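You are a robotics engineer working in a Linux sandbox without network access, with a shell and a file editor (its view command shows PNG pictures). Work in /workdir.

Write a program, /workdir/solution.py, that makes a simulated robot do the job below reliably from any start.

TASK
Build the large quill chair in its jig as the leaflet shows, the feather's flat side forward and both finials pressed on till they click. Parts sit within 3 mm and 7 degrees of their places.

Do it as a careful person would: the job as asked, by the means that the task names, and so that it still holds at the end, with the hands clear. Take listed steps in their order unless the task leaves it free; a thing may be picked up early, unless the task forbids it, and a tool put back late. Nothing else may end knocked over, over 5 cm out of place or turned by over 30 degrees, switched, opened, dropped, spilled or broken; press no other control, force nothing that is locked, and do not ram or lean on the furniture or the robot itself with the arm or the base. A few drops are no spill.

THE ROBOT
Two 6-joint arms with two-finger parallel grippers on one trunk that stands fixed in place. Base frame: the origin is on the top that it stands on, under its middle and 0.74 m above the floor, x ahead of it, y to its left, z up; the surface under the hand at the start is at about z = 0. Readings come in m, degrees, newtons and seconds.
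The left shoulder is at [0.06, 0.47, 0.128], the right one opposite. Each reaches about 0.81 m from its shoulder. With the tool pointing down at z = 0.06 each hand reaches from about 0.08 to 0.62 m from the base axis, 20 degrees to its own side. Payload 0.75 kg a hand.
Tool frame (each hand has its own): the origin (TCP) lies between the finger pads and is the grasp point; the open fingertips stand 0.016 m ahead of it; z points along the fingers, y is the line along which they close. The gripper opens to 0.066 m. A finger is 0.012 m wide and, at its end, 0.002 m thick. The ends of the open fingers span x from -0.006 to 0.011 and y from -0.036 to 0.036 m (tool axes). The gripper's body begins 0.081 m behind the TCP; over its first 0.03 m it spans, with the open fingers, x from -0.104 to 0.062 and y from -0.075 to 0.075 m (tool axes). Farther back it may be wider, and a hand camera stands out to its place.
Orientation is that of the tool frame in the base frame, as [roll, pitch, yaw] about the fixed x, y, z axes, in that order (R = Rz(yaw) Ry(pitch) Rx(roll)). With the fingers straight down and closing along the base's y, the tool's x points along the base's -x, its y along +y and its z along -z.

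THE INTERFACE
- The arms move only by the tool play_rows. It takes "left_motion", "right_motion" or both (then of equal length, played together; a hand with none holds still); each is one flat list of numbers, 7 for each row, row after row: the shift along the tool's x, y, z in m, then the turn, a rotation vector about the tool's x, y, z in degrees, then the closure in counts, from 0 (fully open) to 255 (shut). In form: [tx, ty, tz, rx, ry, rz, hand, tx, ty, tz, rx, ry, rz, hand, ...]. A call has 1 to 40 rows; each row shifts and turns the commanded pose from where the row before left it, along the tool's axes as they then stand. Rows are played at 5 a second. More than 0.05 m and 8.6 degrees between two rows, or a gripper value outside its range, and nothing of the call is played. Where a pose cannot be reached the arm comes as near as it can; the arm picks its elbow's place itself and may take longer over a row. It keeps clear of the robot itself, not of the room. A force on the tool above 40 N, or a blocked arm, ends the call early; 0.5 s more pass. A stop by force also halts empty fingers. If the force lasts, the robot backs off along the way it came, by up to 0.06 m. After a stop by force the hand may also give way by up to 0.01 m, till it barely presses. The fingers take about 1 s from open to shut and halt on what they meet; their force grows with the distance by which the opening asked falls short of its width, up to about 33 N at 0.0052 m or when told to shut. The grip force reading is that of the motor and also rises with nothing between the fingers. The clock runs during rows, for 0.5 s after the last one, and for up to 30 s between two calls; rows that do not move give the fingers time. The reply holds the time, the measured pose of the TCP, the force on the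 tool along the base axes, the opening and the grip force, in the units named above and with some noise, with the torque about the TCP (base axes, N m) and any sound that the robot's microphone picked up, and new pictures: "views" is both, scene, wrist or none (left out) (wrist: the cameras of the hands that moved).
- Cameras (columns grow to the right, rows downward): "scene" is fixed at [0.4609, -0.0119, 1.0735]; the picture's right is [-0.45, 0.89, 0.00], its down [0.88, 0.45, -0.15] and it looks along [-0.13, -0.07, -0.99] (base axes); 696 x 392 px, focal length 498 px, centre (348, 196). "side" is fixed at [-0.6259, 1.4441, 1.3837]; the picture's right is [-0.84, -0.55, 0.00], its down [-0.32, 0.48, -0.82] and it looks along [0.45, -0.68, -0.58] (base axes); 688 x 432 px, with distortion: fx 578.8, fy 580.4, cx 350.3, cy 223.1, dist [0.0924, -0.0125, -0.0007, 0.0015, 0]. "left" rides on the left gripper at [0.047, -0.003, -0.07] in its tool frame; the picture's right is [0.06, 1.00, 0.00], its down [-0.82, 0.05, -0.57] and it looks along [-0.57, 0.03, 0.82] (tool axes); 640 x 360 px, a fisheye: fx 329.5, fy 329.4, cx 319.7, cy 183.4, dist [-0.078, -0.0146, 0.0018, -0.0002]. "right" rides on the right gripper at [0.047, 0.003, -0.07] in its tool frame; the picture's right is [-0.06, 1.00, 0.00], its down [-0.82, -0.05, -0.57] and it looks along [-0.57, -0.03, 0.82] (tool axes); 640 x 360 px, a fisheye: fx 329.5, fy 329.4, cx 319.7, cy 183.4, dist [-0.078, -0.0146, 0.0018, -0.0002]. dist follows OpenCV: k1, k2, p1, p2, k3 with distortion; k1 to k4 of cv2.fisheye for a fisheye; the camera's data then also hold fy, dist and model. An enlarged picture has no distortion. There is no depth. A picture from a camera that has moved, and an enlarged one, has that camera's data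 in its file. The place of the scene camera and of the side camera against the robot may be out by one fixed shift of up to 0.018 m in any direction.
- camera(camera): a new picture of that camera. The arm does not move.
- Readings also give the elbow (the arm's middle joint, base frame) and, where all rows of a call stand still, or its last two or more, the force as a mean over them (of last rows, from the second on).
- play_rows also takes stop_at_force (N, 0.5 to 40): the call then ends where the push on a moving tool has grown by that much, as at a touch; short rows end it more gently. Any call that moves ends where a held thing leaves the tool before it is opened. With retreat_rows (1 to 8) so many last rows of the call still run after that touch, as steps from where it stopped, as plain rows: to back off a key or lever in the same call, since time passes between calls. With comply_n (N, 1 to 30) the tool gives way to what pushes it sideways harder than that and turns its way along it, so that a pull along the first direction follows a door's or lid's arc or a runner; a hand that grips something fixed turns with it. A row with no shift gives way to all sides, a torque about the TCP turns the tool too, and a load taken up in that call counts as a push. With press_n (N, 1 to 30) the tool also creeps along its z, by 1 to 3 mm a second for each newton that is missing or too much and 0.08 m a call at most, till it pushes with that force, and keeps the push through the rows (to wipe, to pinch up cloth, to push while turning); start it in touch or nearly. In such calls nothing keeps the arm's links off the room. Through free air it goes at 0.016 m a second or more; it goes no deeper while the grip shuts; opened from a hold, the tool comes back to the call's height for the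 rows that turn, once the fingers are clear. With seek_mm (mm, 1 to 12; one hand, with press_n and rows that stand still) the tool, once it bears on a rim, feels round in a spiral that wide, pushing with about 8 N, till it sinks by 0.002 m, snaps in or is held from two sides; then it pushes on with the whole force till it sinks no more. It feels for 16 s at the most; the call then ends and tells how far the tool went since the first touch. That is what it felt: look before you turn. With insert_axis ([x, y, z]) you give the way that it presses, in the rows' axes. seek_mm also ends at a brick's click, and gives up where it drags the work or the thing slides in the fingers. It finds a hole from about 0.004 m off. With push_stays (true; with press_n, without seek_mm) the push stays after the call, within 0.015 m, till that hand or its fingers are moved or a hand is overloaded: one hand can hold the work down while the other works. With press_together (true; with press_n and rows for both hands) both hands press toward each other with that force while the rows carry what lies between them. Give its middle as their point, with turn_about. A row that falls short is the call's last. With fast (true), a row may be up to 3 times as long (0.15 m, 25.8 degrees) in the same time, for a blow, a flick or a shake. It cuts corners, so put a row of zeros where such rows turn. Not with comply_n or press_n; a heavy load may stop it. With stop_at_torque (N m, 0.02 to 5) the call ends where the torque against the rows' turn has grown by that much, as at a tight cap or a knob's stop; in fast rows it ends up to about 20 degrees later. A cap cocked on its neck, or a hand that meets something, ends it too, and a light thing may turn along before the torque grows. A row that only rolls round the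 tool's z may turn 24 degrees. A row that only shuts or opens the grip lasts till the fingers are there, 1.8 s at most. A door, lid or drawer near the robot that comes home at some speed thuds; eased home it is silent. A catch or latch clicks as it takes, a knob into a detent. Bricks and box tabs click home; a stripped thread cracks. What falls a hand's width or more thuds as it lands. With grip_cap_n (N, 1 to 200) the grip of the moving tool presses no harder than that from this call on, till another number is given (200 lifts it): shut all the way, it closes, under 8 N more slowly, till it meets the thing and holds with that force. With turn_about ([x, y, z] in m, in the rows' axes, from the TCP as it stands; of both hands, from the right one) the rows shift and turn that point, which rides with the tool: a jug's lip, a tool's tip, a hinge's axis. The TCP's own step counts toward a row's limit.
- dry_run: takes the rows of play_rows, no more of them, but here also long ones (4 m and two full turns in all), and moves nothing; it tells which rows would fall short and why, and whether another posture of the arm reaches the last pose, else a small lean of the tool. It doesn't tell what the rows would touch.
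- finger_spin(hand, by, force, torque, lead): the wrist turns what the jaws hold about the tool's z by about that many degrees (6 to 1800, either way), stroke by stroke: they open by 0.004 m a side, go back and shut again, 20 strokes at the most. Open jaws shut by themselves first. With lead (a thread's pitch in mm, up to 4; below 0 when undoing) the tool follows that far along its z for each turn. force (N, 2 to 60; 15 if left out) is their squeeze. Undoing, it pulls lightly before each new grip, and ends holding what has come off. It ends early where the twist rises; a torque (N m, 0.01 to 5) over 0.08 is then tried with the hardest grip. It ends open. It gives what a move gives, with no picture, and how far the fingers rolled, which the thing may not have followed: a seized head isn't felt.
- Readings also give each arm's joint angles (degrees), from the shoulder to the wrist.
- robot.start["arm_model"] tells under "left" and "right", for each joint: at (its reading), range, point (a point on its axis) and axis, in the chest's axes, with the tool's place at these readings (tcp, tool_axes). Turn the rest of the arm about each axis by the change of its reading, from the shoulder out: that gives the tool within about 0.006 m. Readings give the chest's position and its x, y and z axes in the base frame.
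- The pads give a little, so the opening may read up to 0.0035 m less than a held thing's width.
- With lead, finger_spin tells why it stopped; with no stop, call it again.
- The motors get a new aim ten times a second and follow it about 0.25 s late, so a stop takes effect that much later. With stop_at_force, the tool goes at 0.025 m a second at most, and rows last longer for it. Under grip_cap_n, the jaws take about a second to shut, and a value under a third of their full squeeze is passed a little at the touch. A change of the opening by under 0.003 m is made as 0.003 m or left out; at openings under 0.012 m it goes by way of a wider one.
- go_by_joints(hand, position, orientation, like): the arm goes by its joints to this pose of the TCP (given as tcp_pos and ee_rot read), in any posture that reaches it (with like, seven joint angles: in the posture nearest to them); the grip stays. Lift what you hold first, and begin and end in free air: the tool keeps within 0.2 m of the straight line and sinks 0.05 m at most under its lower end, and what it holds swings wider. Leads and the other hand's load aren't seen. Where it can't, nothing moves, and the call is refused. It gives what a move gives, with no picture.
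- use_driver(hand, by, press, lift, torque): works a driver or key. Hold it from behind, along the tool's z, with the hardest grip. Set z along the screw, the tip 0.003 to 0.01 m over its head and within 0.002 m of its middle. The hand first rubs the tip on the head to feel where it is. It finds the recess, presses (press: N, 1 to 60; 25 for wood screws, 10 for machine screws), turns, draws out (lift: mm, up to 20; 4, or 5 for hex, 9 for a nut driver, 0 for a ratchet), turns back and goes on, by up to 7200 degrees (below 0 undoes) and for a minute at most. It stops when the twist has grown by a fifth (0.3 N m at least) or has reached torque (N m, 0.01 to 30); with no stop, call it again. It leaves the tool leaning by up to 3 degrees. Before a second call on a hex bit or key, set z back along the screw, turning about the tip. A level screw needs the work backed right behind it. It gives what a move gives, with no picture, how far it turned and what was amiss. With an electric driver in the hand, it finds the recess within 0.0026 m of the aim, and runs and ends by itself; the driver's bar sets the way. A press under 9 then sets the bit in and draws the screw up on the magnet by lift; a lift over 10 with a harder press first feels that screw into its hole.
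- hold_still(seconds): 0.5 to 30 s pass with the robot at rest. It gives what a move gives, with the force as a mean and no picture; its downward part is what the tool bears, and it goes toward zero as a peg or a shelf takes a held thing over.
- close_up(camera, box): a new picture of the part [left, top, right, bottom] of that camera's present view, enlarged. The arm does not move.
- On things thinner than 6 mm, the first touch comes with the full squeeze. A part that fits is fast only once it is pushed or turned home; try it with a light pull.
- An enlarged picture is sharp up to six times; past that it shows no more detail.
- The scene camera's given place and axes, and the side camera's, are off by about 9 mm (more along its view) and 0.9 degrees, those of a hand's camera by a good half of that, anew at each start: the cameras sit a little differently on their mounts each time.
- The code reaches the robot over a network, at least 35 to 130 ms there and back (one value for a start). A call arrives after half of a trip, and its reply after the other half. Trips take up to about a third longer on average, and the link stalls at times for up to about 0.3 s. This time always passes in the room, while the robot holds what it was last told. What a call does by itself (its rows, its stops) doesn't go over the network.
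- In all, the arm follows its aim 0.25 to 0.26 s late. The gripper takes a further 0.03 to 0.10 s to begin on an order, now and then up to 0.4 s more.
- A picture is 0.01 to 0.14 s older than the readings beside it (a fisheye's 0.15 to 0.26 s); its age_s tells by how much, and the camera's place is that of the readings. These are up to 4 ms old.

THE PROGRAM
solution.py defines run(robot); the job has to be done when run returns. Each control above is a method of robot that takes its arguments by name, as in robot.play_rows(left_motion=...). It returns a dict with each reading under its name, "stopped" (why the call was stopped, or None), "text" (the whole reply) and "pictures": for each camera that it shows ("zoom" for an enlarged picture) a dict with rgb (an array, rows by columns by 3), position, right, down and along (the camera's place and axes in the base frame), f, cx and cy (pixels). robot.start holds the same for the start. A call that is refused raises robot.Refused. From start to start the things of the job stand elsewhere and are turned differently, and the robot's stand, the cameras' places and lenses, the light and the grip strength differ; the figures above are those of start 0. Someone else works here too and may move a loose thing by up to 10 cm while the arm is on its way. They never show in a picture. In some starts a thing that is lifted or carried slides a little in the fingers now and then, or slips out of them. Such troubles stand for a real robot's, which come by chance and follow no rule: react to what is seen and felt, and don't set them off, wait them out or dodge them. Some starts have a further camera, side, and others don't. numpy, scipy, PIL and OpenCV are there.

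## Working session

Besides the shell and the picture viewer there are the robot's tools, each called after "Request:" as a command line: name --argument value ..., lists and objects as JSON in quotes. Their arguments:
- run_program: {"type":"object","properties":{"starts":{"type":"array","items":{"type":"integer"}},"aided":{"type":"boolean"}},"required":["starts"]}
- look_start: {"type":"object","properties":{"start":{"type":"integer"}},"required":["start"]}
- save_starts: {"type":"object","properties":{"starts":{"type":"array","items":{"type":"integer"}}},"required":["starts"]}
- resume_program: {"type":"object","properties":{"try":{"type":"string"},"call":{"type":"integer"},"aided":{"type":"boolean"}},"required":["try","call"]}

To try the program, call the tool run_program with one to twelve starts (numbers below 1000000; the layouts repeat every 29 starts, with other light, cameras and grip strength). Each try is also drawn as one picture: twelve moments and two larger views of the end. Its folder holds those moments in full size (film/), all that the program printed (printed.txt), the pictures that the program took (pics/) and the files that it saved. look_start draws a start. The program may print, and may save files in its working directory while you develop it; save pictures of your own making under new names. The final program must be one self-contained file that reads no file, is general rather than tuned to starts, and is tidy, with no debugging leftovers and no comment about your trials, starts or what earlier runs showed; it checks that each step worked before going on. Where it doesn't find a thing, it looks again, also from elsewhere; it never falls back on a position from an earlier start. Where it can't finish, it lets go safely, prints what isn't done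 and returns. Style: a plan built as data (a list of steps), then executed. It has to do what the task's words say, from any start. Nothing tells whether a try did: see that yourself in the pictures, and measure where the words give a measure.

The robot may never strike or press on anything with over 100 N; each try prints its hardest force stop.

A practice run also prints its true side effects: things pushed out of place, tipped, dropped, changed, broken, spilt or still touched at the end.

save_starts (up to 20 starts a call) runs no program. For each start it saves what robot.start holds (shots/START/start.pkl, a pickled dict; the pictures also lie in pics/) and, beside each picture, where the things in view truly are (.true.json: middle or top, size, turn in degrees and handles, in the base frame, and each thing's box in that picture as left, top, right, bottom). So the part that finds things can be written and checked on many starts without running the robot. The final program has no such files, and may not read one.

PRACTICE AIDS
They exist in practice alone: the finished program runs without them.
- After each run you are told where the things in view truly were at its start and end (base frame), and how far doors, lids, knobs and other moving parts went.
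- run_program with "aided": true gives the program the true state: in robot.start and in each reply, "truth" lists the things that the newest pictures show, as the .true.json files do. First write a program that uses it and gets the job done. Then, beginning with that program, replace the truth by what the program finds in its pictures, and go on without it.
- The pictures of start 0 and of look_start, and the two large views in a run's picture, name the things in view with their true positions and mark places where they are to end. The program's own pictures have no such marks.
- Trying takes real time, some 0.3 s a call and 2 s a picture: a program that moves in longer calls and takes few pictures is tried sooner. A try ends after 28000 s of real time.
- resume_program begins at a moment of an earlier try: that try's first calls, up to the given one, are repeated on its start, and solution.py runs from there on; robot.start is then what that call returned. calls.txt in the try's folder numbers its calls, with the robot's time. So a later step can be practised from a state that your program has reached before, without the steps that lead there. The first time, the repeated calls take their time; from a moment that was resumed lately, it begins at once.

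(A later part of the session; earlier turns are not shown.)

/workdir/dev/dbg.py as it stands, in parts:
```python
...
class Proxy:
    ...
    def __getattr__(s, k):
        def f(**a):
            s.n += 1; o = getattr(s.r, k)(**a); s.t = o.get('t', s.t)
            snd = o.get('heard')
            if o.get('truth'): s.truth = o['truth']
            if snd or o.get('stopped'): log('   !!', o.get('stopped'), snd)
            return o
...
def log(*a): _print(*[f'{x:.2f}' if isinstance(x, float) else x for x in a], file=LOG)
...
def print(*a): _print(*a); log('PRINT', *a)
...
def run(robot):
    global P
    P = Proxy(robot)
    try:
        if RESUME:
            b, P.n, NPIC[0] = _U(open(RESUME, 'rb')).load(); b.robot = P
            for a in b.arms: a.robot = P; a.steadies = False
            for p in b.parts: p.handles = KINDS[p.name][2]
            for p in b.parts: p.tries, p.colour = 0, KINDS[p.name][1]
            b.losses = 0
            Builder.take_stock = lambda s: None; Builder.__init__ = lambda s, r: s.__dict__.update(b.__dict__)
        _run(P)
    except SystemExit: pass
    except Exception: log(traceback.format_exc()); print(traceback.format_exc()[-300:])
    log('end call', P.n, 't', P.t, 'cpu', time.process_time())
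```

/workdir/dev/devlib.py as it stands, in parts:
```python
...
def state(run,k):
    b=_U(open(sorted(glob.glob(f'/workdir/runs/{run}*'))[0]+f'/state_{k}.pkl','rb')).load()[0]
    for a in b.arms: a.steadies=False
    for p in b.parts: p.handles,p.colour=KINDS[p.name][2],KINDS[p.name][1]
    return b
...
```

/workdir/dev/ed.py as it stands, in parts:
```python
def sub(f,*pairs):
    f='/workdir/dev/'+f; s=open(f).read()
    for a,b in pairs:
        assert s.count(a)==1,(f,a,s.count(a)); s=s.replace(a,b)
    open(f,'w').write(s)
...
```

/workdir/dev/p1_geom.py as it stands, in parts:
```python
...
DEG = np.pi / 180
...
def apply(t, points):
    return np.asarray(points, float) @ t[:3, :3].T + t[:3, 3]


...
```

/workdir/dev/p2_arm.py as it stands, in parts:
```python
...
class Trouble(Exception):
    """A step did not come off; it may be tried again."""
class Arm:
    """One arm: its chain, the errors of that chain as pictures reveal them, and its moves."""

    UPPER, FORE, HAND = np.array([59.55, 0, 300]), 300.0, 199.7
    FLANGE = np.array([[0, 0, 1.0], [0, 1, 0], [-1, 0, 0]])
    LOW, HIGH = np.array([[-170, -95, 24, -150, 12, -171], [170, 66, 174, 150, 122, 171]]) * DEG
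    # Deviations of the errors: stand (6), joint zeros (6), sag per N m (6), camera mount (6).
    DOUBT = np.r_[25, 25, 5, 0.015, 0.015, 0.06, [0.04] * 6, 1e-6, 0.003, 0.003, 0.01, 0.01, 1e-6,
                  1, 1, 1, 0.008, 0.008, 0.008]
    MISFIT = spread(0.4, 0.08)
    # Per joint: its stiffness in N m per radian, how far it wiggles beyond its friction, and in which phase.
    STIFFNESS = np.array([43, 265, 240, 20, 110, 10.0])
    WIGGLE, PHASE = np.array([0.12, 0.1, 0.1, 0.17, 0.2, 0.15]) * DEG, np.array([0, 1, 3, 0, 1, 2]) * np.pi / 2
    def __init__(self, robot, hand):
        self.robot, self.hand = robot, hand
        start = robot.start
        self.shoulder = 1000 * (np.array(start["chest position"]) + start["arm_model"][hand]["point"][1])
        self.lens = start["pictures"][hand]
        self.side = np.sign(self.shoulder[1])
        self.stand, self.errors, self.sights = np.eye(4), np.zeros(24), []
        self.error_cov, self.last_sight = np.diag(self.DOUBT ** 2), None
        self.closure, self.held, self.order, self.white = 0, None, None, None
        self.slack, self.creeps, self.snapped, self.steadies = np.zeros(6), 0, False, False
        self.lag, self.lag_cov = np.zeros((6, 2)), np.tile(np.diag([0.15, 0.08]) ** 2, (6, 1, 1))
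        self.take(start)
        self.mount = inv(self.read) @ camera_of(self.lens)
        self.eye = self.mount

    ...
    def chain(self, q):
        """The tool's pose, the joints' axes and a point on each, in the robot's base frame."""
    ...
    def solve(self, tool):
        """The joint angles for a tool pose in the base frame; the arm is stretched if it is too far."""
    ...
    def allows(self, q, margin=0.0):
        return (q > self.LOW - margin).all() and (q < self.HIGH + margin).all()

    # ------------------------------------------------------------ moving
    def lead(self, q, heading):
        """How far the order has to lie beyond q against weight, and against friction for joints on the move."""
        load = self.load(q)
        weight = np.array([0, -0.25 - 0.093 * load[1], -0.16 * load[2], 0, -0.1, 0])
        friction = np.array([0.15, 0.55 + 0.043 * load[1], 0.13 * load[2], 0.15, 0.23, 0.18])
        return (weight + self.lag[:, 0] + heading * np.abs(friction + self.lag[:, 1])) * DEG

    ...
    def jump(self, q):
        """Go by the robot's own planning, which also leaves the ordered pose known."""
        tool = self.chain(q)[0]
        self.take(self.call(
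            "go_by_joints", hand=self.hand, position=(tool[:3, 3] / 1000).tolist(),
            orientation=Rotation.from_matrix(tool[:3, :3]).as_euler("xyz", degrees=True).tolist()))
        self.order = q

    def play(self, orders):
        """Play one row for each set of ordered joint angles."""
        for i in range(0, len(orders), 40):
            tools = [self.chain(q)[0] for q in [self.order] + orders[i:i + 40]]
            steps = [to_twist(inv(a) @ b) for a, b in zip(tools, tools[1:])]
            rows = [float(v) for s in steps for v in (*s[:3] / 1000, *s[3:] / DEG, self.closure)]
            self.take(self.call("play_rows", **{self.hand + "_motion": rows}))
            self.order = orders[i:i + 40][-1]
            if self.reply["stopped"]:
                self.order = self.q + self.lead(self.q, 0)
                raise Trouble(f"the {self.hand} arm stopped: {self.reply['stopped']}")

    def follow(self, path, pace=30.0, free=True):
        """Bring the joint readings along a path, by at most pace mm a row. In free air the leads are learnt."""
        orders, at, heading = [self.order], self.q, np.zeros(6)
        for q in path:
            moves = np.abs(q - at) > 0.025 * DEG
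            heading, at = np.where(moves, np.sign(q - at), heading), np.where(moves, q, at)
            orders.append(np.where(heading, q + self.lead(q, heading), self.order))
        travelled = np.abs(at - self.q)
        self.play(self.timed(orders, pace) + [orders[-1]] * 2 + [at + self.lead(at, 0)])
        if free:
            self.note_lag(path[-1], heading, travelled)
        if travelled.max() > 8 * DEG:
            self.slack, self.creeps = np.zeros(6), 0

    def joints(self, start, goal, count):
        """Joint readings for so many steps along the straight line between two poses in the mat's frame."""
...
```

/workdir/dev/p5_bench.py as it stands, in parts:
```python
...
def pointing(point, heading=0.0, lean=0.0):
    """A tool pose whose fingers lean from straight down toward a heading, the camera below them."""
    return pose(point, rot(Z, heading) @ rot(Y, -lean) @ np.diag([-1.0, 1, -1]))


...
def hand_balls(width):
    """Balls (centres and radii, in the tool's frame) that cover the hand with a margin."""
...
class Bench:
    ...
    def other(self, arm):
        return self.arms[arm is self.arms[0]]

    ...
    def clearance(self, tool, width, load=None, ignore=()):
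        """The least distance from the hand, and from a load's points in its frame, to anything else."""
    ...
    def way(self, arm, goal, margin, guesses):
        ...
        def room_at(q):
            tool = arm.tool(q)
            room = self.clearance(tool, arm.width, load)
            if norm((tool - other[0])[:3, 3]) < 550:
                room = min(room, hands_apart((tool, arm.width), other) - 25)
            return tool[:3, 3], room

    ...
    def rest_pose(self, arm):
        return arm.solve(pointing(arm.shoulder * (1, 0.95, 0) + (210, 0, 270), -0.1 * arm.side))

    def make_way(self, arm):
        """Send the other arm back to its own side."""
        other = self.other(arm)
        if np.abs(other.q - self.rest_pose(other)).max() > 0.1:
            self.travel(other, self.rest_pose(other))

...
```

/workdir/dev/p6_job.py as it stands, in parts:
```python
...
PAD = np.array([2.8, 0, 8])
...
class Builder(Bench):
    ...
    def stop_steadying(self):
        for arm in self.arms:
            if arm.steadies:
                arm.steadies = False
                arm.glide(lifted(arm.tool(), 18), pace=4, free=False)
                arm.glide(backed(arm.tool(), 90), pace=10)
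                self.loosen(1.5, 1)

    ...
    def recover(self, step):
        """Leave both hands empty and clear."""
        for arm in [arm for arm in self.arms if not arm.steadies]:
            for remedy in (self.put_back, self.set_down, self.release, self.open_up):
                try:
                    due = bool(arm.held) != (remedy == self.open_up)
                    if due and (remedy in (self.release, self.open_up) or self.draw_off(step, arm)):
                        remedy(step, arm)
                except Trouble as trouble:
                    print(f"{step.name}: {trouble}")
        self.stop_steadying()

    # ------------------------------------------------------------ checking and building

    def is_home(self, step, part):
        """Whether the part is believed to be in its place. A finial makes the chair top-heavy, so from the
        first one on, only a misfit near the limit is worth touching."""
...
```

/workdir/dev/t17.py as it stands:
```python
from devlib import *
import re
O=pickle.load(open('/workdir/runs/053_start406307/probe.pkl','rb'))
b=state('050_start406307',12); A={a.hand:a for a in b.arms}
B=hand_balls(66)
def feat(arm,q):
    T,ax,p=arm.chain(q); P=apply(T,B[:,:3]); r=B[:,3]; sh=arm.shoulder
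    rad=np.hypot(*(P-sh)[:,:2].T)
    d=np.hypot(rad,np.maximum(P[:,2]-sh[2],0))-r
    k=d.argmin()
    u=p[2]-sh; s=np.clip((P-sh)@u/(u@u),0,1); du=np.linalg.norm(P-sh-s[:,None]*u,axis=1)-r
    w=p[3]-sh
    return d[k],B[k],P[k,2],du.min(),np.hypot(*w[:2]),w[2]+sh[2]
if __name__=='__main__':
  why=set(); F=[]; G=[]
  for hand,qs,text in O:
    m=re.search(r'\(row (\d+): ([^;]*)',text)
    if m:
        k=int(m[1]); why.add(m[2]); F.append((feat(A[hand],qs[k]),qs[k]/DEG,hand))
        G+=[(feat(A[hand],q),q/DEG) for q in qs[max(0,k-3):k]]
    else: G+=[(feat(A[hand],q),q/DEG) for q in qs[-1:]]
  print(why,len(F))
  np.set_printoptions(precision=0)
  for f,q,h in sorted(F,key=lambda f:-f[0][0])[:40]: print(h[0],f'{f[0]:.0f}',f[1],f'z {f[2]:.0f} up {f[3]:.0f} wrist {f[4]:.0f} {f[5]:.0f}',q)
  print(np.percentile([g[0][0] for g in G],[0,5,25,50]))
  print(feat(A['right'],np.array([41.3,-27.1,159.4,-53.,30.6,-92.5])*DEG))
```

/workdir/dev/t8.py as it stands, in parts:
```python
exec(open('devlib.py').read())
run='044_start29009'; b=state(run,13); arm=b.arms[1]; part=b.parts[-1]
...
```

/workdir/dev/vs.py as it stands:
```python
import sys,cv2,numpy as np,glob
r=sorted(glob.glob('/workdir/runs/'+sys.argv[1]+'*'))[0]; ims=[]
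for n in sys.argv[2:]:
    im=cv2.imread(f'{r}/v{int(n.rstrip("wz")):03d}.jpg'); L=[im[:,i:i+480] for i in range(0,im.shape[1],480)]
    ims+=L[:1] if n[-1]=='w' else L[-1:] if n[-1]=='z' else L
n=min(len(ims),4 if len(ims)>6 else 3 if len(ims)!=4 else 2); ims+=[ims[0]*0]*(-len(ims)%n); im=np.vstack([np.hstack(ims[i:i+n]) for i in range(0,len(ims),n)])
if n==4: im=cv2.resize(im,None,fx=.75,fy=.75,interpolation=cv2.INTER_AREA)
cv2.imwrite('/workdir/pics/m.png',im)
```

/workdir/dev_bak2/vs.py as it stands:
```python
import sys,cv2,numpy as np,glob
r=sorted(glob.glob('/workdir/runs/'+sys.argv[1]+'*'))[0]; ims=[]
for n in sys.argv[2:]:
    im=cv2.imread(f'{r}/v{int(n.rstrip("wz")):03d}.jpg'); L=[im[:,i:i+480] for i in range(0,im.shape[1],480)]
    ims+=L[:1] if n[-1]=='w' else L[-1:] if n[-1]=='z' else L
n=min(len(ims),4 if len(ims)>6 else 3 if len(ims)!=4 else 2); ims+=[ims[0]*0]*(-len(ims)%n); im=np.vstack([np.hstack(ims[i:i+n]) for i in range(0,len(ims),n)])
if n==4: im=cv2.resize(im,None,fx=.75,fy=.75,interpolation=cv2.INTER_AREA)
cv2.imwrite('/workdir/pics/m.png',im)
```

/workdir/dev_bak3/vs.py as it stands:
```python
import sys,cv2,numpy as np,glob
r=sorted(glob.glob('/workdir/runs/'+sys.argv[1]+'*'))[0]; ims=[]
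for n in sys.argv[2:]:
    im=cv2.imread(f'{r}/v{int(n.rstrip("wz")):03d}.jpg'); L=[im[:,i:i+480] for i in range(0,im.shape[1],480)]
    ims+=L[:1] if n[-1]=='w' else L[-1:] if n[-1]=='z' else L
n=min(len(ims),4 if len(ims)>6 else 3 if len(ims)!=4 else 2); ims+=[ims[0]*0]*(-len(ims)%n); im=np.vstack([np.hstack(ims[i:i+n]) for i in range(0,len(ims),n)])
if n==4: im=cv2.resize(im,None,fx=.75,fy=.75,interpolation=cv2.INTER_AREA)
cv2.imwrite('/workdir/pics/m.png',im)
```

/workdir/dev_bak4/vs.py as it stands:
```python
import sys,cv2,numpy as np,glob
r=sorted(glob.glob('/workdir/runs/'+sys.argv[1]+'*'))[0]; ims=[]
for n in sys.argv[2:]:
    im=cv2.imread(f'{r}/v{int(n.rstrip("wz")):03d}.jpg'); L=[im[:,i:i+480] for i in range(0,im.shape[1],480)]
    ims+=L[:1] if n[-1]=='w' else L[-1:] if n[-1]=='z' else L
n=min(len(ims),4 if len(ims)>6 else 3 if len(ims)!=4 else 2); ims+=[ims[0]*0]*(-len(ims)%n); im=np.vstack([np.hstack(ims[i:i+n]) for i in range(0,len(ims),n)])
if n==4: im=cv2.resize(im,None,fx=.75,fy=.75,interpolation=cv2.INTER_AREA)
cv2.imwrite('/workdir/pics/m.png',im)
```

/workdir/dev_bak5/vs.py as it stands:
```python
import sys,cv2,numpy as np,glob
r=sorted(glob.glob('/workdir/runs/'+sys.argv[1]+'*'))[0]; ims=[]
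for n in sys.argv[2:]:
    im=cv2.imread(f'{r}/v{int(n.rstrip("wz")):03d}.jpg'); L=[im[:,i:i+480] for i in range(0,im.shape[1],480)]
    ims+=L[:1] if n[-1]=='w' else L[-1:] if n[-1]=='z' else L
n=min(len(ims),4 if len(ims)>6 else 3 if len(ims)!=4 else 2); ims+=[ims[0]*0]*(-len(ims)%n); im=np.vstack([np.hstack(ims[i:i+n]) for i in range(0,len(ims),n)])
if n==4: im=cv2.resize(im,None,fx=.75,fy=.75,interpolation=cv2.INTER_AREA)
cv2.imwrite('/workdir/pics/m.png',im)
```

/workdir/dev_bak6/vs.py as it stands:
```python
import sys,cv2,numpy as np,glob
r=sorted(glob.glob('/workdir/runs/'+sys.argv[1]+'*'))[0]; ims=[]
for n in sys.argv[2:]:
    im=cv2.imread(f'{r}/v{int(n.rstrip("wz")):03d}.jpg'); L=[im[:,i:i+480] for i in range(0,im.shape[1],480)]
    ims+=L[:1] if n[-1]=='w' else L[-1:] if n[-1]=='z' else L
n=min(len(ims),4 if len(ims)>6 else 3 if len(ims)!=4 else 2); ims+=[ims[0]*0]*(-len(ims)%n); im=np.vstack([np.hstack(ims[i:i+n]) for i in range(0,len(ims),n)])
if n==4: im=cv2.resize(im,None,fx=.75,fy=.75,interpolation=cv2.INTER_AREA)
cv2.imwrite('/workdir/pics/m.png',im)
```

```bash
cd /workdir/runs; head -c 600 050_start406307/calls.txt; echo; grep -c "reach" 05*/calls.txt 049*/calls.txt; ls 050_start406307 | grep -v "^v[0-9]" | head -30; cd ../dev; python t17.py | tail -48 | cut -c1-150
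```

```text
1 1.9 s go_by_joints
2 3.5 s go_by_joints
3 3.6 s camera
4 6.5 s play_rows
5 6.6 s close_up
6 9.9 s play_rows
7 10.0 s close_up
8 13.1 s play_rows
9 13.2 s close_up
10 16.5 s play_rows
11 16.6 s close_up
12 20.2 s play_rows
13 22.7 s play_rows
14 22.7 s close_up
15 26.5 s play_rows
16 26.6 s close_up
17 29.9 s play_rows
18 29.9 s close_up
19 33.7 s play_rows
20 33.7 s close_up
21 37.6 s play_rows
22 37.7 s close_up
23 41.9 s play_rows
24 41.9 s close_up
25 46.5 s play_rows
26 46.5 s close_up
27 50.5 s play_rows
28 54.3 s play_rows
29 54.4 s close_up
30 61.0 s play_rows
31 61.0 s close_up
32 64
050_start374377/calls.txt:0
050_start406307/calls.txt:0
050_start438238/calls.txt:0
050_start470168/calls.txt:0
051_start406307/calls.txt:0
052_start406307/calls.txt:0
053_start406307/calls.txt:0
049_start246650/calls.txt:0
049_start278580/calls.txt:0
049_start310514/calls.txt:0
049_start342446/calls.txt:0
calls.txt
film
film.png
log.txt
pics
printed.txt
solution.py
state_0.pkl
state_1.pkl
state_10.pkl
state_11.pkl
state_12.pkl
state_2.pkl
state_3.pkl
state_4.pkl
state_5.pkl
state_6.pkl
state_7.pkl
state_8.pkl
state_9.pkl
{"the arm would meet the robot's body"} 65
r 110 [ 15.  48. -14.   3.] z 114 up 107 wrist 252 231 [ 31.  -6. 138.  13.  84. -75.]
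r 108 [  9. -33.  16.   1.] z 124 up 99 wrist 231 255 [ -0. -13. 140. -17.  95.  46.]
l 104 [   0.  -68. -104.   13.] z 92 up 109 wrist 151 196 [-32. -18. 159.  55.  35.  33.]
r 102 [ 48.   8. -72.  19.] z 183 up 97 wrist 199 279 [-40. -23. 143. -14.  84.  -0.]
l 97 [ -85.    0. -125.   30.] z 107 up 99 wrist 150 183 [-21. -14. 161.  88.  88.  65.]
l 96 [13. 45. -8.  2.] z 110 up 96 wrist 207 275 [-24. -21. 142.  -9.  83. -26.]
r 96 [-97.  21. -88.  13.] z 94 up 97 wrist 230 163 [ 40.   4. 146. -55.  97. -71.]
l 96 [ 17. -54. -27.   3.] z 132 up 96 wrist 215 272 [-48. -19. 141.  11.  83.  38.]
l 94 [-97. -21. -88.  13.] z 97 up 98 wrist 234 156 [ 43.   6. 146.  55.  90.  84.]
r 93 [ 17. -54. -27.   3.] z 132 up 92 wrist 226 249 [-30. -13. 141. -12.  83.  75.]
r 92 [ 9. 34. 16.  1.] z 128 up 92 wrist 242 248 [-22. -10. 138.  14.  97. -60.]
r 90 [ -1. -34.  16.   1.] z 93 up 87 wrist 293 165 [  22.   12.  133.  -12.  113. -126.]
l 87 [   0.    0. -200.   45.] z 188 up 82 wrist 118 188 [ -1. -23. 166.  86.  49. 161.]
l 87 [ 20. -61. -55.  11.] z 141 up 86 wrist 209 252 [-44. -17. 144. -15.  77.  99.]
l 84 [-97.  21. -88.  13.] z 100 up 81 wrist 215 183 [ 45.  -3. 148. -51.  98. -68.]
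r 82 [ 28.  68. -88.  13.] z 107 up 84 wrist 187 167 [-48.  -3. 154. -56.  92.  26.]
l 81 [ 20. -61. -55.  11.] z 150 up 81 wrist 184 277 [  5. -26. 145. -14.  78. 108.]
l 80 [ 20.  61. -55.  11.] z 143 up 80 wrist 194 250 [ 22. -20. 147. -28.  81. -31.]
l 78 [   0.    0. -200.   45.] z 194 up 74 wrist 104 193 [  26.  -29.  168. -108.   22.  -35.]
l 78 [   0.    0. -170.   45.] z 124 up 74 wrist 128 124 [ 54.   5. 167.  74.  93. -98.]
r 74 [ 48.  -8. -72.  19.] z 176 up 74 wrist 141 296 [ 21. -39. 149.  18.  79. -20.]
l 74 [ 48.  -8. -72.  19.] z 149 up 74 wrist 144 272 [-46. -35. 152.   6.  66.  13.]
l 72 [-28.  68. -88.  13.] z 152 up 68 wrist 192 199 [ 42. -10. 152. -36.  79. -78.]
r 71 [ 15. -48. -14.   3.] z 103 up 66 wrist 224 187 [ 44.  -2. 146.  28. 106. -42.]
l 71 [ 19.  57. -34.   4.] z 123 up 67 wrist 234 153 [  12.    7.  146.   27.   92. -114.]
l 71 [  28.   68. -104.   13.] z 123 up 71 wrist 160 208 [  44.  -19.  157.   43.   61. -122.]
r 67 [ -6. -41.   2.   2.] z 180 up 55 wrist 137 345 [-21. -43. 141.  25. 114.  23.]
l 66 [ 28.  68. -88.  13.] z 196 up 39 wrist 125 243 [ -52.  -36.  159.   53.  106. -120.]
r 65 [ 48.   8. -72.  19.] z 180 up 61 wrist 144 274 [ 34. -35. 152. -29.  90.  24.]
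l 64 [  9. -34.  16.   1.] z 98 up 67 wrist 217 255 [-13. -16. 142.  -4.  89.  83.]
r 64 [ 9. 34. 16.  1.] z 103 up 69 wrist 236 238 [ 31. -10. 140.  -3.  94. -38.]
r 63 [ -1. -34.  16.   1.] z 92 up 68 wrist 226 237 [  8. -11. 142.   8.  89.  67.]
r 63 [ 20.  61. -55.  11.] z 149 up 63 wrist 125 297 [  3. -43. 151.  12.  70. -90.]
r 61 [-1. 34. 16.  1.] z 98 up 64 wrist 217 249 [ 27. -15. 143.  -8.  90. -70.]
r 61 [ 28. -68. -88.  13.] z 146 up 61 wrist 141 246 [ -2. -32. 156. -31.  64.  95.]
r 61 [ -85.    0. -125.   30.] z 117 up 62 wrist 90 229 [ 40. -44. 165.  47.  27. 104.]
l 61 [ 28.  68. -88.  13.] z 171 up 61 wrist 114 293 [ 19. -46. 153.  -8.  65. -52.]
r 59 [ 28.  68. -88.  13.] z 187 up 36 wrist 146 222 [ -14.  -25.  158.   53.  110. -132.]
l 58 [   0.    0. -170.   45.] z 191 up 58 wrist 66 215 [ 32. -50. 170.  35.  33. -52.]
l 57 [-1. 33. 16.  1.] z 157 up 49 wrist 232 244 [  49.  -11.  141.   -6.  109. -118.]
[29. 49. 68. 92.]
(np.float64(93.40888632156305), array([ -85.,    0., -125.,   30.]), np.float64(109.67724393440568), np.float64(94.74703227634166), np.float64(138.238
```

```bash
cd /workdir/dev; cat p3_see.py
```

```text
# ---------------------------------------------------------------- seeing

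class Body:
    """A thing with its believed pose: in the mat's frame, or in the camera's while it rides along."""

    def __init__(self, name, shape, place, cov=None, rides=False):
        self.name, self.shape, self.pose, self.cov, self.rides = name, shape, place, cov, rides
        self.seen = self.matched = 0

    def share(self):
        """The part of its edges that the latest fit found in the picture."""
        return self.matched / (self.seen + 2)


def sample(image, points):
    p = np.asarray(points, np.float32)
    rows = p.reshape(len(p), -1, 2)
    out = [cv2.remap(image, rows[i:i + 30000, :, 0], rows[i:i + 30000, :, 1], cv2.INTER_LINEAR,
                     borderMode=cv2.BORDER_REPLICATE) for i in range(0, len(rows), 30000)]
    return np.concatenate(out).reshape(p.shape[:-1] + image.shape[2:])


class View:
    """An undistorted picture, its gradients, and the believed pose of its camera."""

    def __init__(self, picture, place=np.eye(4), cov=spread(1, 1)):
        self.f, self.centre = picture["f"], np.array([picture["cx"], picture["cy"]]) - 0.5
        self.rgb = np.asarray(picture["rgb"], np.float32)
        self.size = np.array(self.rgb.shape[1::-1])
        self.picture, self.given = picture, camera_of(picture)
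        self.pose, self.cov, self.zoom = place, cov, max(1.0, self.f / 420) ** 0.55
        self.smooth = cv2.GaussianBlur(self.rgb, (0, 0), 1.0)
        r, g, b = cv2.split(self.smooth)
        mixed = cv2.merge([(r + g + b) / 3, 1.2 * (r - g), 0.5 * (g - b)])
        self.grey = np.ascontiguousarray(mixed[..., 0])
        self.gx, self.gy = (cv2.Sobel(mixed, cv2.CV_32F, i, 1 - i, scale=1 / 8) for i in (1, 0))
        self.noise = float(np.percentile(np.sqrt((self.gx ** 2 + self.gy ** 2).sum(2)), 35)) + 0.05
        self.blocked = np.zeros(self.rgb.shape[:2], np.uint8)
        self.maps = {}

    def project(self, points):
        return points[..., :2] / np.maximum(points[..., 2:], 1.0) * self.f + self.centre

    def inside(self, uv, border=4):
        return ((uv > border) & (uv < self.size - 1 - border)).all(-1)

    def covered(self, points):
        """The share of the points (camera's frame) that lie outside the picture or behind the fingers."""
        u, v = np.clip(self.project(points) + 1.5, 0, self.size + 1).astype(int).T
        return float(np.pad(self.blocked, 1, constant_values=1)[v, u].mean())

    def silhouette(self, points):
        """A mask of the convex outline of points in the camera's frame."""
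        mask, uv = np.zeros_like(self.blocked), np.clip(self.project(points[points[:, 2] > 10]), -2e4, 2e4)
        return cv2.fillConvexPoly(mask, cv2.convexHull(uv.astype(np.int32)), 1) if len(uv) > 2 else mask

    def relative(self, body):
        return body.pose if body.rides else inv(self.pose) @ body.pose

    def edges(self, body, others, spacing=6.0):
        """The body's visible edge points (own frame) with their directions and line widths."""
        to_cam = self.relative(body)
        p, t, ridge, start, ok = body.shape.outline(inv(to_cam)[:3, 3])
        c = apply(to_cam, p)
        uv = self.project(c)
        length = np.linalg.norm(self.project(apply(to_cam, p + t)) - uv, axis=1)
        run = np.floor(np.cumsum(np.minimum(length, spacing) / (spacing * (1 + ridge))))
        ok = ok & (c[:, 2] > 15) & self.inside(uv) & (np.diff(run, prepend=0) > 0)
        keep = np.flatnonzero(ok)
        keep = keep[self.blocked[uv[keep, 1].astype(int), uv[keep, 0].astype(int)] == 0]
        for other in others:
            if len(keep):
                back = inv(self.relative(other))
                skin = -0.5 if body.name == "mat" and other is not body else Shape.SKIN
                keep = keep[~other.shape.hides(apply(back @ to_cam, start[keep]), back[:3, 3], skin)]
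        return p[keep], t[keep], ridge[keep], keep

    def response(self, uv, normal, width, reach):
        """How much the picture looks like an edge (or a thin pale line) along each normal."""
        steps = np.arange(-reach - 1, reach + 2)
        along = np.c_[-normal[:, 1], normal[:, 0]]
        line = uv[:, None] + steps[:, None] * normal[:, None]
        out = np.zeros(line.shape[:2])
        k = width == 0
        if k.any():
            gx, gy = (sum(sample(g, line[k] + s * along[k, None]) for s in (-2, 0, 2)) / 3
                      for g in (self.gx, self.gy))
            nx, ny = normal[k, 0, None, None], normal[k, 1, None, None]
            out[k] = (np.linalg.norm(gx * nx + gy * ny, axis=2)
                      - 0.7 * np.linalg.norm(gy * nx - gx * ny, axis=2))
        k = ~k
        if k.any():
            side = (width[k, None] * normal[k])[:, None]
            a, mid, b = (sum(sample(self.grey, line[k] + o * side + s * along[k, None])
                             for s in (-6, -3, 0, 3, 6)) / 5 for o in (-1, 0, 1))
            out[k] = 0.9 * (mid - (a + b) / 2 - 0.4 * np.abs(a - b))
        return np.maximum(out, 0)

    def match(self, body, marks, reach):
        """For each edge point: its normal, the nearest good edge in the picture, and its weight."""
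        p, t, ridge = marks[:3]
        to_cam = self.relative(body)
        c = apply(to_cam, p)
        uv = self.project(c)
        along = unit(self.project(apply(to_cam, p + 0.2 * t)) - uv)
        normal = np.c_[along[:, 1], -along[:, 0]]
        width = np.where(ridge > 0, np.maximum(2.5, 1.3 * self.f / np.maximum(c[:, 2], 15)), 0)
        g = self.response(uv, normal, width, reach)
        mid = g[:, 1:-1]
        floor = 1.5 * self.noise + 0.006 * sample(self.grey, uv[:, None])
        strength = mid ** 2 / (mid ** 2 + (1.5 * floor) ** 2) * (mid > 0.7 * floor)
        steps = np.arange(-reach, reach + 1)
        score = strength * (mid / (mid.max(1, keepdims=True) + 1e-6)) ** 0.3
        score = score * ((mid >= g[:, :-2]) & (mid > g[:, 2:])) * np.exp(-(steps / (reach + 0.5)) ** 2)
        best, rows = score.argmax(1), np.arange(len(p))
        a, b, c = g[rows, best], g[rows, best + 1], g[rows, best + 2]
        shift = steps[best] + np.clip(0.5 * (a - c) / np.minimum(a - 2 * b + c, -1e-6), -0.5, 0.5)
        return normal, uv + shift[:, None] * normal, strength[rows, best] * (score[rows, best] > 0)

    def slopes(self, body, p, normal, found):
        """Each point's distance from its edge, and how that changes with the camera and the body."""
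        to_cam = self.relative(body)
        c = apply(to_cam, p)
        z = np.maximum(c[:, 2:], 15)
        g = np.c_[normal, -(normal * c[:, :2] / z).sum(1)] * self.f / z
        own = g @ to_cam[:3, :3]
        miss = ((found - self.project(c)) * normal).sum(1)
        return miss, -np.c_[g, np.cross(c, g)] * (not body.rides), np.c_[own, np.cross(p, own)]


def fit(views, bodies, used, free, reaches=(9, 6, 4, 2)):
    """Move the views' common camera and the free bodies, within their beliefs, till the used
    bodies' edges lie on those in the pictures."""
    items = [views[0]] + list(free)
    priors = [(item.pose.copy(), np.linalg.inv(item.cov)) for item in items]
    n = 6 * len(items)
    for reach in reaches:
        pairs = []
        for view in views if reach < 9 else views[:1]:
            view.pose = views[0].pose
            for body in used:
                marks = view.edges(body, bodies)
                if len(marks[0]):
                    pairs.append((view, body, marks[0], *view.match(body, marks, int(reach * view.zoom))))
        for _ in range(4):
            h, g = np.zeros((n, n)), np.zeros(n)
            for k, (item, (start, info)) in enumerate(zip(items, priors)):
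                span = slice(6 * k, 6 * k + 6)
                h[span, span] = info
                g[span] = -info @ to_twist(inv(start) @ item.pose)
            for body in used:
                body.seen = body.matched = 0
            for view, body, p, normal, found, strength in pairs:
                view.pose = views[0].pose
                miss, by_camera, by_body = view.slopes(body, p, normal, found)
                j = np.zeros((len(p), n))
                j[:, :6] = by_camera
                if body in free:
                    k = items.index(body)
                    j[:, 6 * k:6 * k + 6] = by_body
                off = miss / view.zoom
                w = strength / (1 + (off / (0.45 * reach)) ** 2) ** 2 / ((1.2 + 0.1 * reach) * view.zoom) ** 2
                h += j.T @ (j * w[:, None])
                g += j.T @ (w * miss)
                body.seen += len(p)
                body.matched += float(np.sum(np.minimum(2 * strength, 1) / (1 + (off / 1.3) ** 4)))
            step = np.linalg.solve(h, g)
            for k, item in enumerate(items):
                item.pose = item.pose @ from_twist(step[6 * k:6 * k + 6])
    cov = np.linalg.inv(h)
    for k, item in enumerate(items):
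        item.cov = cov[6 * k:6 * k + 6, 6 * k:6 * k + 6]
    for view in views:
        view.pose = views[0].pose


def edge_maps(view, blur):
    """Per edge direction, how much more of such an edge lies near each pixel than is usual around it."""
    if blur not in view.maps:
        floor = 2.5 * view.noise + 0.012 * view.grey
        disc = cv2.getStructuringElement(cv2.MORPH_ELLIPSE, (2 * blur + 1,) * 2)
        maps = []
        for a in np.arange(8) * np.pi / 8:
            c, s = np.float32(np.cos(a)), np.float32(np.sin(a))
            g = np.maximum(np.sqrt(((c * view.gx + s * view.gy) ** 2).sum(2))
                           - 1.2 * np.sqrt(((c * view.gy - s * view.gx) ** 2).sum(2)), 0)
            g = cv2.GaussianBlur(cv2.dilate(g / (g + 2 * floor), disc), (0, 0), 0.5 * blur + 0.3)
            maps.append(np.pad(g - 0.7 * cv2.blur(g, (10 * blur + 11,) * 2), 1))
        view.maps[blur] = np.array(maps)
    return view.maps[blur]


def rate(view, p, t, places, blur, masked=True):
    """The mean edge evidence for the points p with directions t at each of many poses in the camera's frame."""
    maps, scores = edge_maps(view, blur), []
    for i in range(0, len(places), 2000):
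        m = places[i:i + 2000].astype(np.float32)
        c = p.astype(np.float32) @ m[:, :3, :3].transpose(0, 2, 1) + m[:, None, :3, 3]
        d = t.astype(np.float32) @ m[:, :3, :3].transpose(0, 2, 1)
        z = np.maximum(c[..., 2], 1)
        x, y = c[..., 0] / z, c[..., 1] / z
        turn = np.arctan2(d[..., 0] - x * d[..., 2], y * d[..., 2] - d[..., 1])
        u, v = (np.clip(k * view.f + o + 1.5, 0, n + 1).astype(int) for k, o, n in zip((x, y), view.centre, view.size))
        value = maps[np.rint(turn * 8 / np.pi).astype(int) % 8, v, u]
        if masked:
            value = value * (np.pad(view.blocked, 1)[v, u] == 0)
        scores.append(value.mean(1))
    return np.concatenate(scores)


def grid(*axes):
    return np.stack(np.meshgrid(*axes, indexing="ij"), -1).reshape(-1, len(axes))


def from_twists(v):
    t = np.tile(np.eye(4), (len(v), 1, 1))
    t[:, :3, :3], t[:, :3, 3] = Rotation.from_rotvec(v[:, 3:]).as_matrix(), v[:, :3]
    return t


def peaks(scores, where, apart, count):
    """The best few places that differ from each other by more than apart in some coordinate."""
    scores, best = scores.copy(), []
    while len(best) < count and scores.max() > -1:
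        best.append(int(scores.argmax()))
        scores[(np.abs(where - where[best[-1]]) <= apart).all(1)] = -9
    return best


def swivel(view, bodies, used, angle):
    """Camera poses, turned by up to the angle, from which the used bodies fit the picture best."""
    p, t = [], []
    for body in used:
        a, b, ridge, _ = view.edges(body, bodies, 8)
        to_cam = view.relative(body)
        p.append(apply(to_cam, a[ridge == 0]))
        t.append(b[ridge == 0] @ to_cam[:3, :3].T)
    p, t = np.vstack(p), np.vstack(t)
    if len(p) < 20:
        return []
    thin = slice(None, None, len(p) // 300 + 1)
    step = max(angle / 11, 3 / view.f)
    side = np.arange(-angle, angle + 1e-6, step)
    turns = grid(side, side, side[::2])
    moves = from_twists(np.c_[0 * turns, turns])
    scores = rate(view, p[thin], t[thin], moves, int(np.clip(step * view.f * 0.7, 2, 8)))
    return [view.pose @ inv(moves[k]) for k in peaks(scores, turns, 3.1 * step, 3)]


def finger_section(back):
    """The corners of one finger's cross-section, so far behind its tip, for a shut gripper."""
    return [(x, y, 16 - back) for x in (-1.4 - 0.363 * back, 8.8 + 0.195 * back)
            for y in (0.1 * back, 1.5 + 0.457 * back)]


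def both_fingers(points, width):
    return [(np.array(points, float) + (0, width / 2, 0)) * (1, side, 1) for side in (1, -1)]


def block_fingers(view, eye, width):
    """Mark the part of the picture that the fingers cover."""
    view.blocked[:] = 0
    for piece in (finger_section(0) + finger_section(64), grid((-26, 28), (7, 34), (-42, -62))):
        for corners in both_fingers(piece, width):
            uv = np.clip(view.project(apply(inv(eye), corners)), -2e4, 2e4)
            cv2.fillConvexPoly(view.blocked, cv2.convexHull(uv.astype(np.int32)), 1)
    view.blocked = cv2.dilate(view.blocked, np.ones((2 * int(2 + view.f / 200) + 1,) * 2))


def sight_fingers(views, mount, width):
    """The camera's true pose in the tool's frame, from the dark outlines of the open fingers."""
    tip, root, shape = finger_section(0), finger_section(40), Shape(1.0)
    for a, b, c, d, e in both_fingers([root[0], tip[0], tip[2], tip[3], root[3]], width):
        shape.line(a, b), shape.line(b, c), shape.line(d, e)
    steps = np.arange(-14, 14.1, 1.0)
    places = inv(mount) @ from_twists(grid(steps, steps, steps, [0], [0], [0]))
    p, t = shape.samples[::5, :3], shape.samples[::5, 3:6]
    a, b = (views[0].project(x @ places[:, :3, :3].transpose(0, 2, 1) + places[:, None, :3, 3]) for x in (p, p + t))
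    normal = unit(b - a)[..., ::-1] * (4, -4) * np.sign(p[:, 1:2])
    light = np.mean([np.log(view.grey + 8) for view in views], 0)
    contrast = np.clip(sample(light, a + normal) - sample(light, a - normal), -0.8, 0.8).mean(1)
    fingers = Body("fingers", shape, places[np.abs(contrast).argmax()], spread(3, 0.6), rides=True)
    for view in views:
        fit([view], [], [fingers], [fingers], (6, 4, 2))
    return inv(fingers.pose), fingers.share()
```

```bash
cd /workdir; cp -r dev dev_bak7; cd dev; cat lay.py | head -30; cat > e.py <<'EOF'
from ed import *
sub('p2_arm.py',
("""        self.slack, self.creeps, self.snapped, self.steadies = np.zeros(6), 0, False, False
""","""        self.slack, self.creeps = np.zeros(6), 0
        self.snapped = self.steadies = self.adrift = False
"""),
("""        return (q > self.LOW - margin).all() and (q < self.HIGH + margin).all()
""","""        return (q > self.LOW - margin).all() and (q < self.HIGH + margin).all() and self.off_body(q) > -170 * margin

    def off_body(self, q):
        \"\"\"How far the hand keeps from the arm's own foot; only a folded arm brings it near.\"\"\"
        if q[2] < 120 * DEG:
            return np.inf
        balls = hand_balls(66)
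        x, y, z = (apply(self.chain(q)[0], balls[:, :3]) - self.shoulder).T
        return (np.hypot(np.hypot(x, y), np.maximum(z, 0)) - balls[:, 3]).min() - self.FOOT
"""),
("""    UPPER, FORE, HAND = np.array([59.55, 0, 300]), 300.0, 199.7
""","""    UPPER, FORE, HAND, FOOT = np.array([59.55, 0, 300]), 300.0, 199.7, 118.0
"""),
("""        self.order = q

    def play""","""        self.order, self.adrift = q, False

    def play"""),
("""        \"\"\"Play one row for each set of ordered joint angles.\"\"\"
""","""        \"\"\"Play one row for each set of ordered joint angles. A row cut short leaves the order only roughly known.\"\"\"
"""),
("""            if self.reply["stopped"]:
                self.order = self.q + self.lead(self.q, 0)
                raise Trouble(f"the {self.hand} arm stopped: {self.reply['stopped']}")
""","""            if self.reply["stopped"] or "out of reach" in self.reply["text"]:
                self.order, self.adrift = self.q + self.lead(self.q, 0), True
                raise Trouble(f"the {self.hand} arm fell short: {self.reply['stopped'] or 'out of reach'}")
"""))
sub('p5_bench.py',
("""            room = self.clearance(tool, arm.width, load)
            if norm""","""            room = min(self.clearance(tool, arm.width, load), arm.off_body(q) + margin)
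            if norm"""))
sub('p6_job.py',
("""        self.stop_steadying()

    # ------------------------------------------------------------ checking""","""        self.stop_steadying()
        for arm in [arm for arm in self.arms if arm.adrift and not arm.held]:
            self.make_way(self.other(arm))
            arm.jump(self.rest_pose(arm))

    # ------------------------------------------------------------ checking"""))
sub('devlib.py',("a.steadies=False","a.steadies=a.adrift=False"))
sub('dbg.py',("a.steadies = False","a.steadies = a.adrift = False"),
("""            if snd or o.get('stopped')""","""            if 'reach' in o.get('text', ''): log('   !! TEXT', o['text'][:260])
            if snd or o.get('stopped')"""))
EOF
python e.py; cat > t18.py <<'EOF'
from devlib import *
b=state('050_start406307',12)
for a in b.arms:
    q=b.rest_pose(a); print(q/DEG,a.off_body(q))
    for y, turn in ((300, 0.6), (230, -0.5)):
        q=a.solve(pointing((270, y * a.side, 290), turn * a.side, -0.2)); print(q/DEG,a.off_body(q))
def give(arm,q,point):
    tool,axes,pivots=arm.chain(q)
    J=np.cross(axes,apply(tool,point)-pivots)/1000
    return 1000*J.T@(J[:,2]/arm.STIFFNESS)
a=b.arms[1]
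for q in ([54,19,75,27,42,-36],[54,6,93,12,32,-15],[40,-3,110,61,34,-75],[36,27,74,72,79,-98],[49,5,100,53,28,-63],[75,30,69,-67,102,105],[42,4,95,39,43,-55],[35,20,86,75,67,-99],[48,-15,116,-5,28,6]):
    print(q,give(a,np.array(q)*DEG,PAD))
EOF
python t18.py
```

```text
import json,glob
def truths(s):
    T={}
    for f in sorted(glob.glob(f'/workdir/shots/{s}/pics/*.true.json')):
        d=json.load(open(f))
        for t in (d if isinstance(d,list) else d.get('things',[])): T[(t['name'],tuple(t['centre']))]=t
    y0=[t['centre'][1] for t in T.values() if 'jig' in t['name'] or 'board' in t['name']]
    return list(T.values()), (y0[0] if y0 else -0.13)
if __name__=='__main__':
  for s in range(11,29):
    T,y0=truths(s)
    print(s,int(y0*1000),*[f"{k}({t['centre'][0]*1000-360:.0f},{(t['centre'][1]-y0)*1000:.0f},{t['centre'][2]*1000:.0f}|{t['yaw']:.0f},{t['tilt']})" for k,n in (('S','seat frame'),('C','crest'),('P','pad'),('F','finial')) for t in T if n in t['name']])
[ -6.39 -27.33 108.13   0.    99.2   -0.66] inf
[-31.32 -13.38  93.37 -10.78 104.54 -68.  ] inf
[-46.64   0.47  78.32  -3.8  112.08 -19.08] inf
[  6.39 -27.33 108.13   0.    99.2    0.66] inf
[ 31.32 -13.38  93.37  10.78 104.54  68.  ] inf
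[ 46.64   0.47  78.32   3.8  112.08  19.08] inf
[54, 19, 75, 27, 42, -36] [-0.12  0.37  2.5 ]
[54, 6, 93, 12, 32, -15] [0.13 0.3  2.19]
[40, -3, 110, 61, 34, -75] [0.13 0.4  2.13]
[36, 27, 74, 72, 79, -98] [-0.16  0.66  3.21]
[49, 5, 100, 53, 28, -63] [0.1  0.3  2.27]
[75, 30, 69, -67, 102, 105] [ 0.74 -0.07  2.69]
[42, 4, 95, 39, 43, -55] [-0.05  0.51  2.19]
[35, 20, 86, 75, 67, -99] [0.06 0.63 3.07]
[48, -15, 116, -5, 28, 6] [0.26 0.26 1.8 ]
```

```bash
cd /workdir/dev; python vs.py 050_start374377 112 113 115
```

```text
(no output)
```

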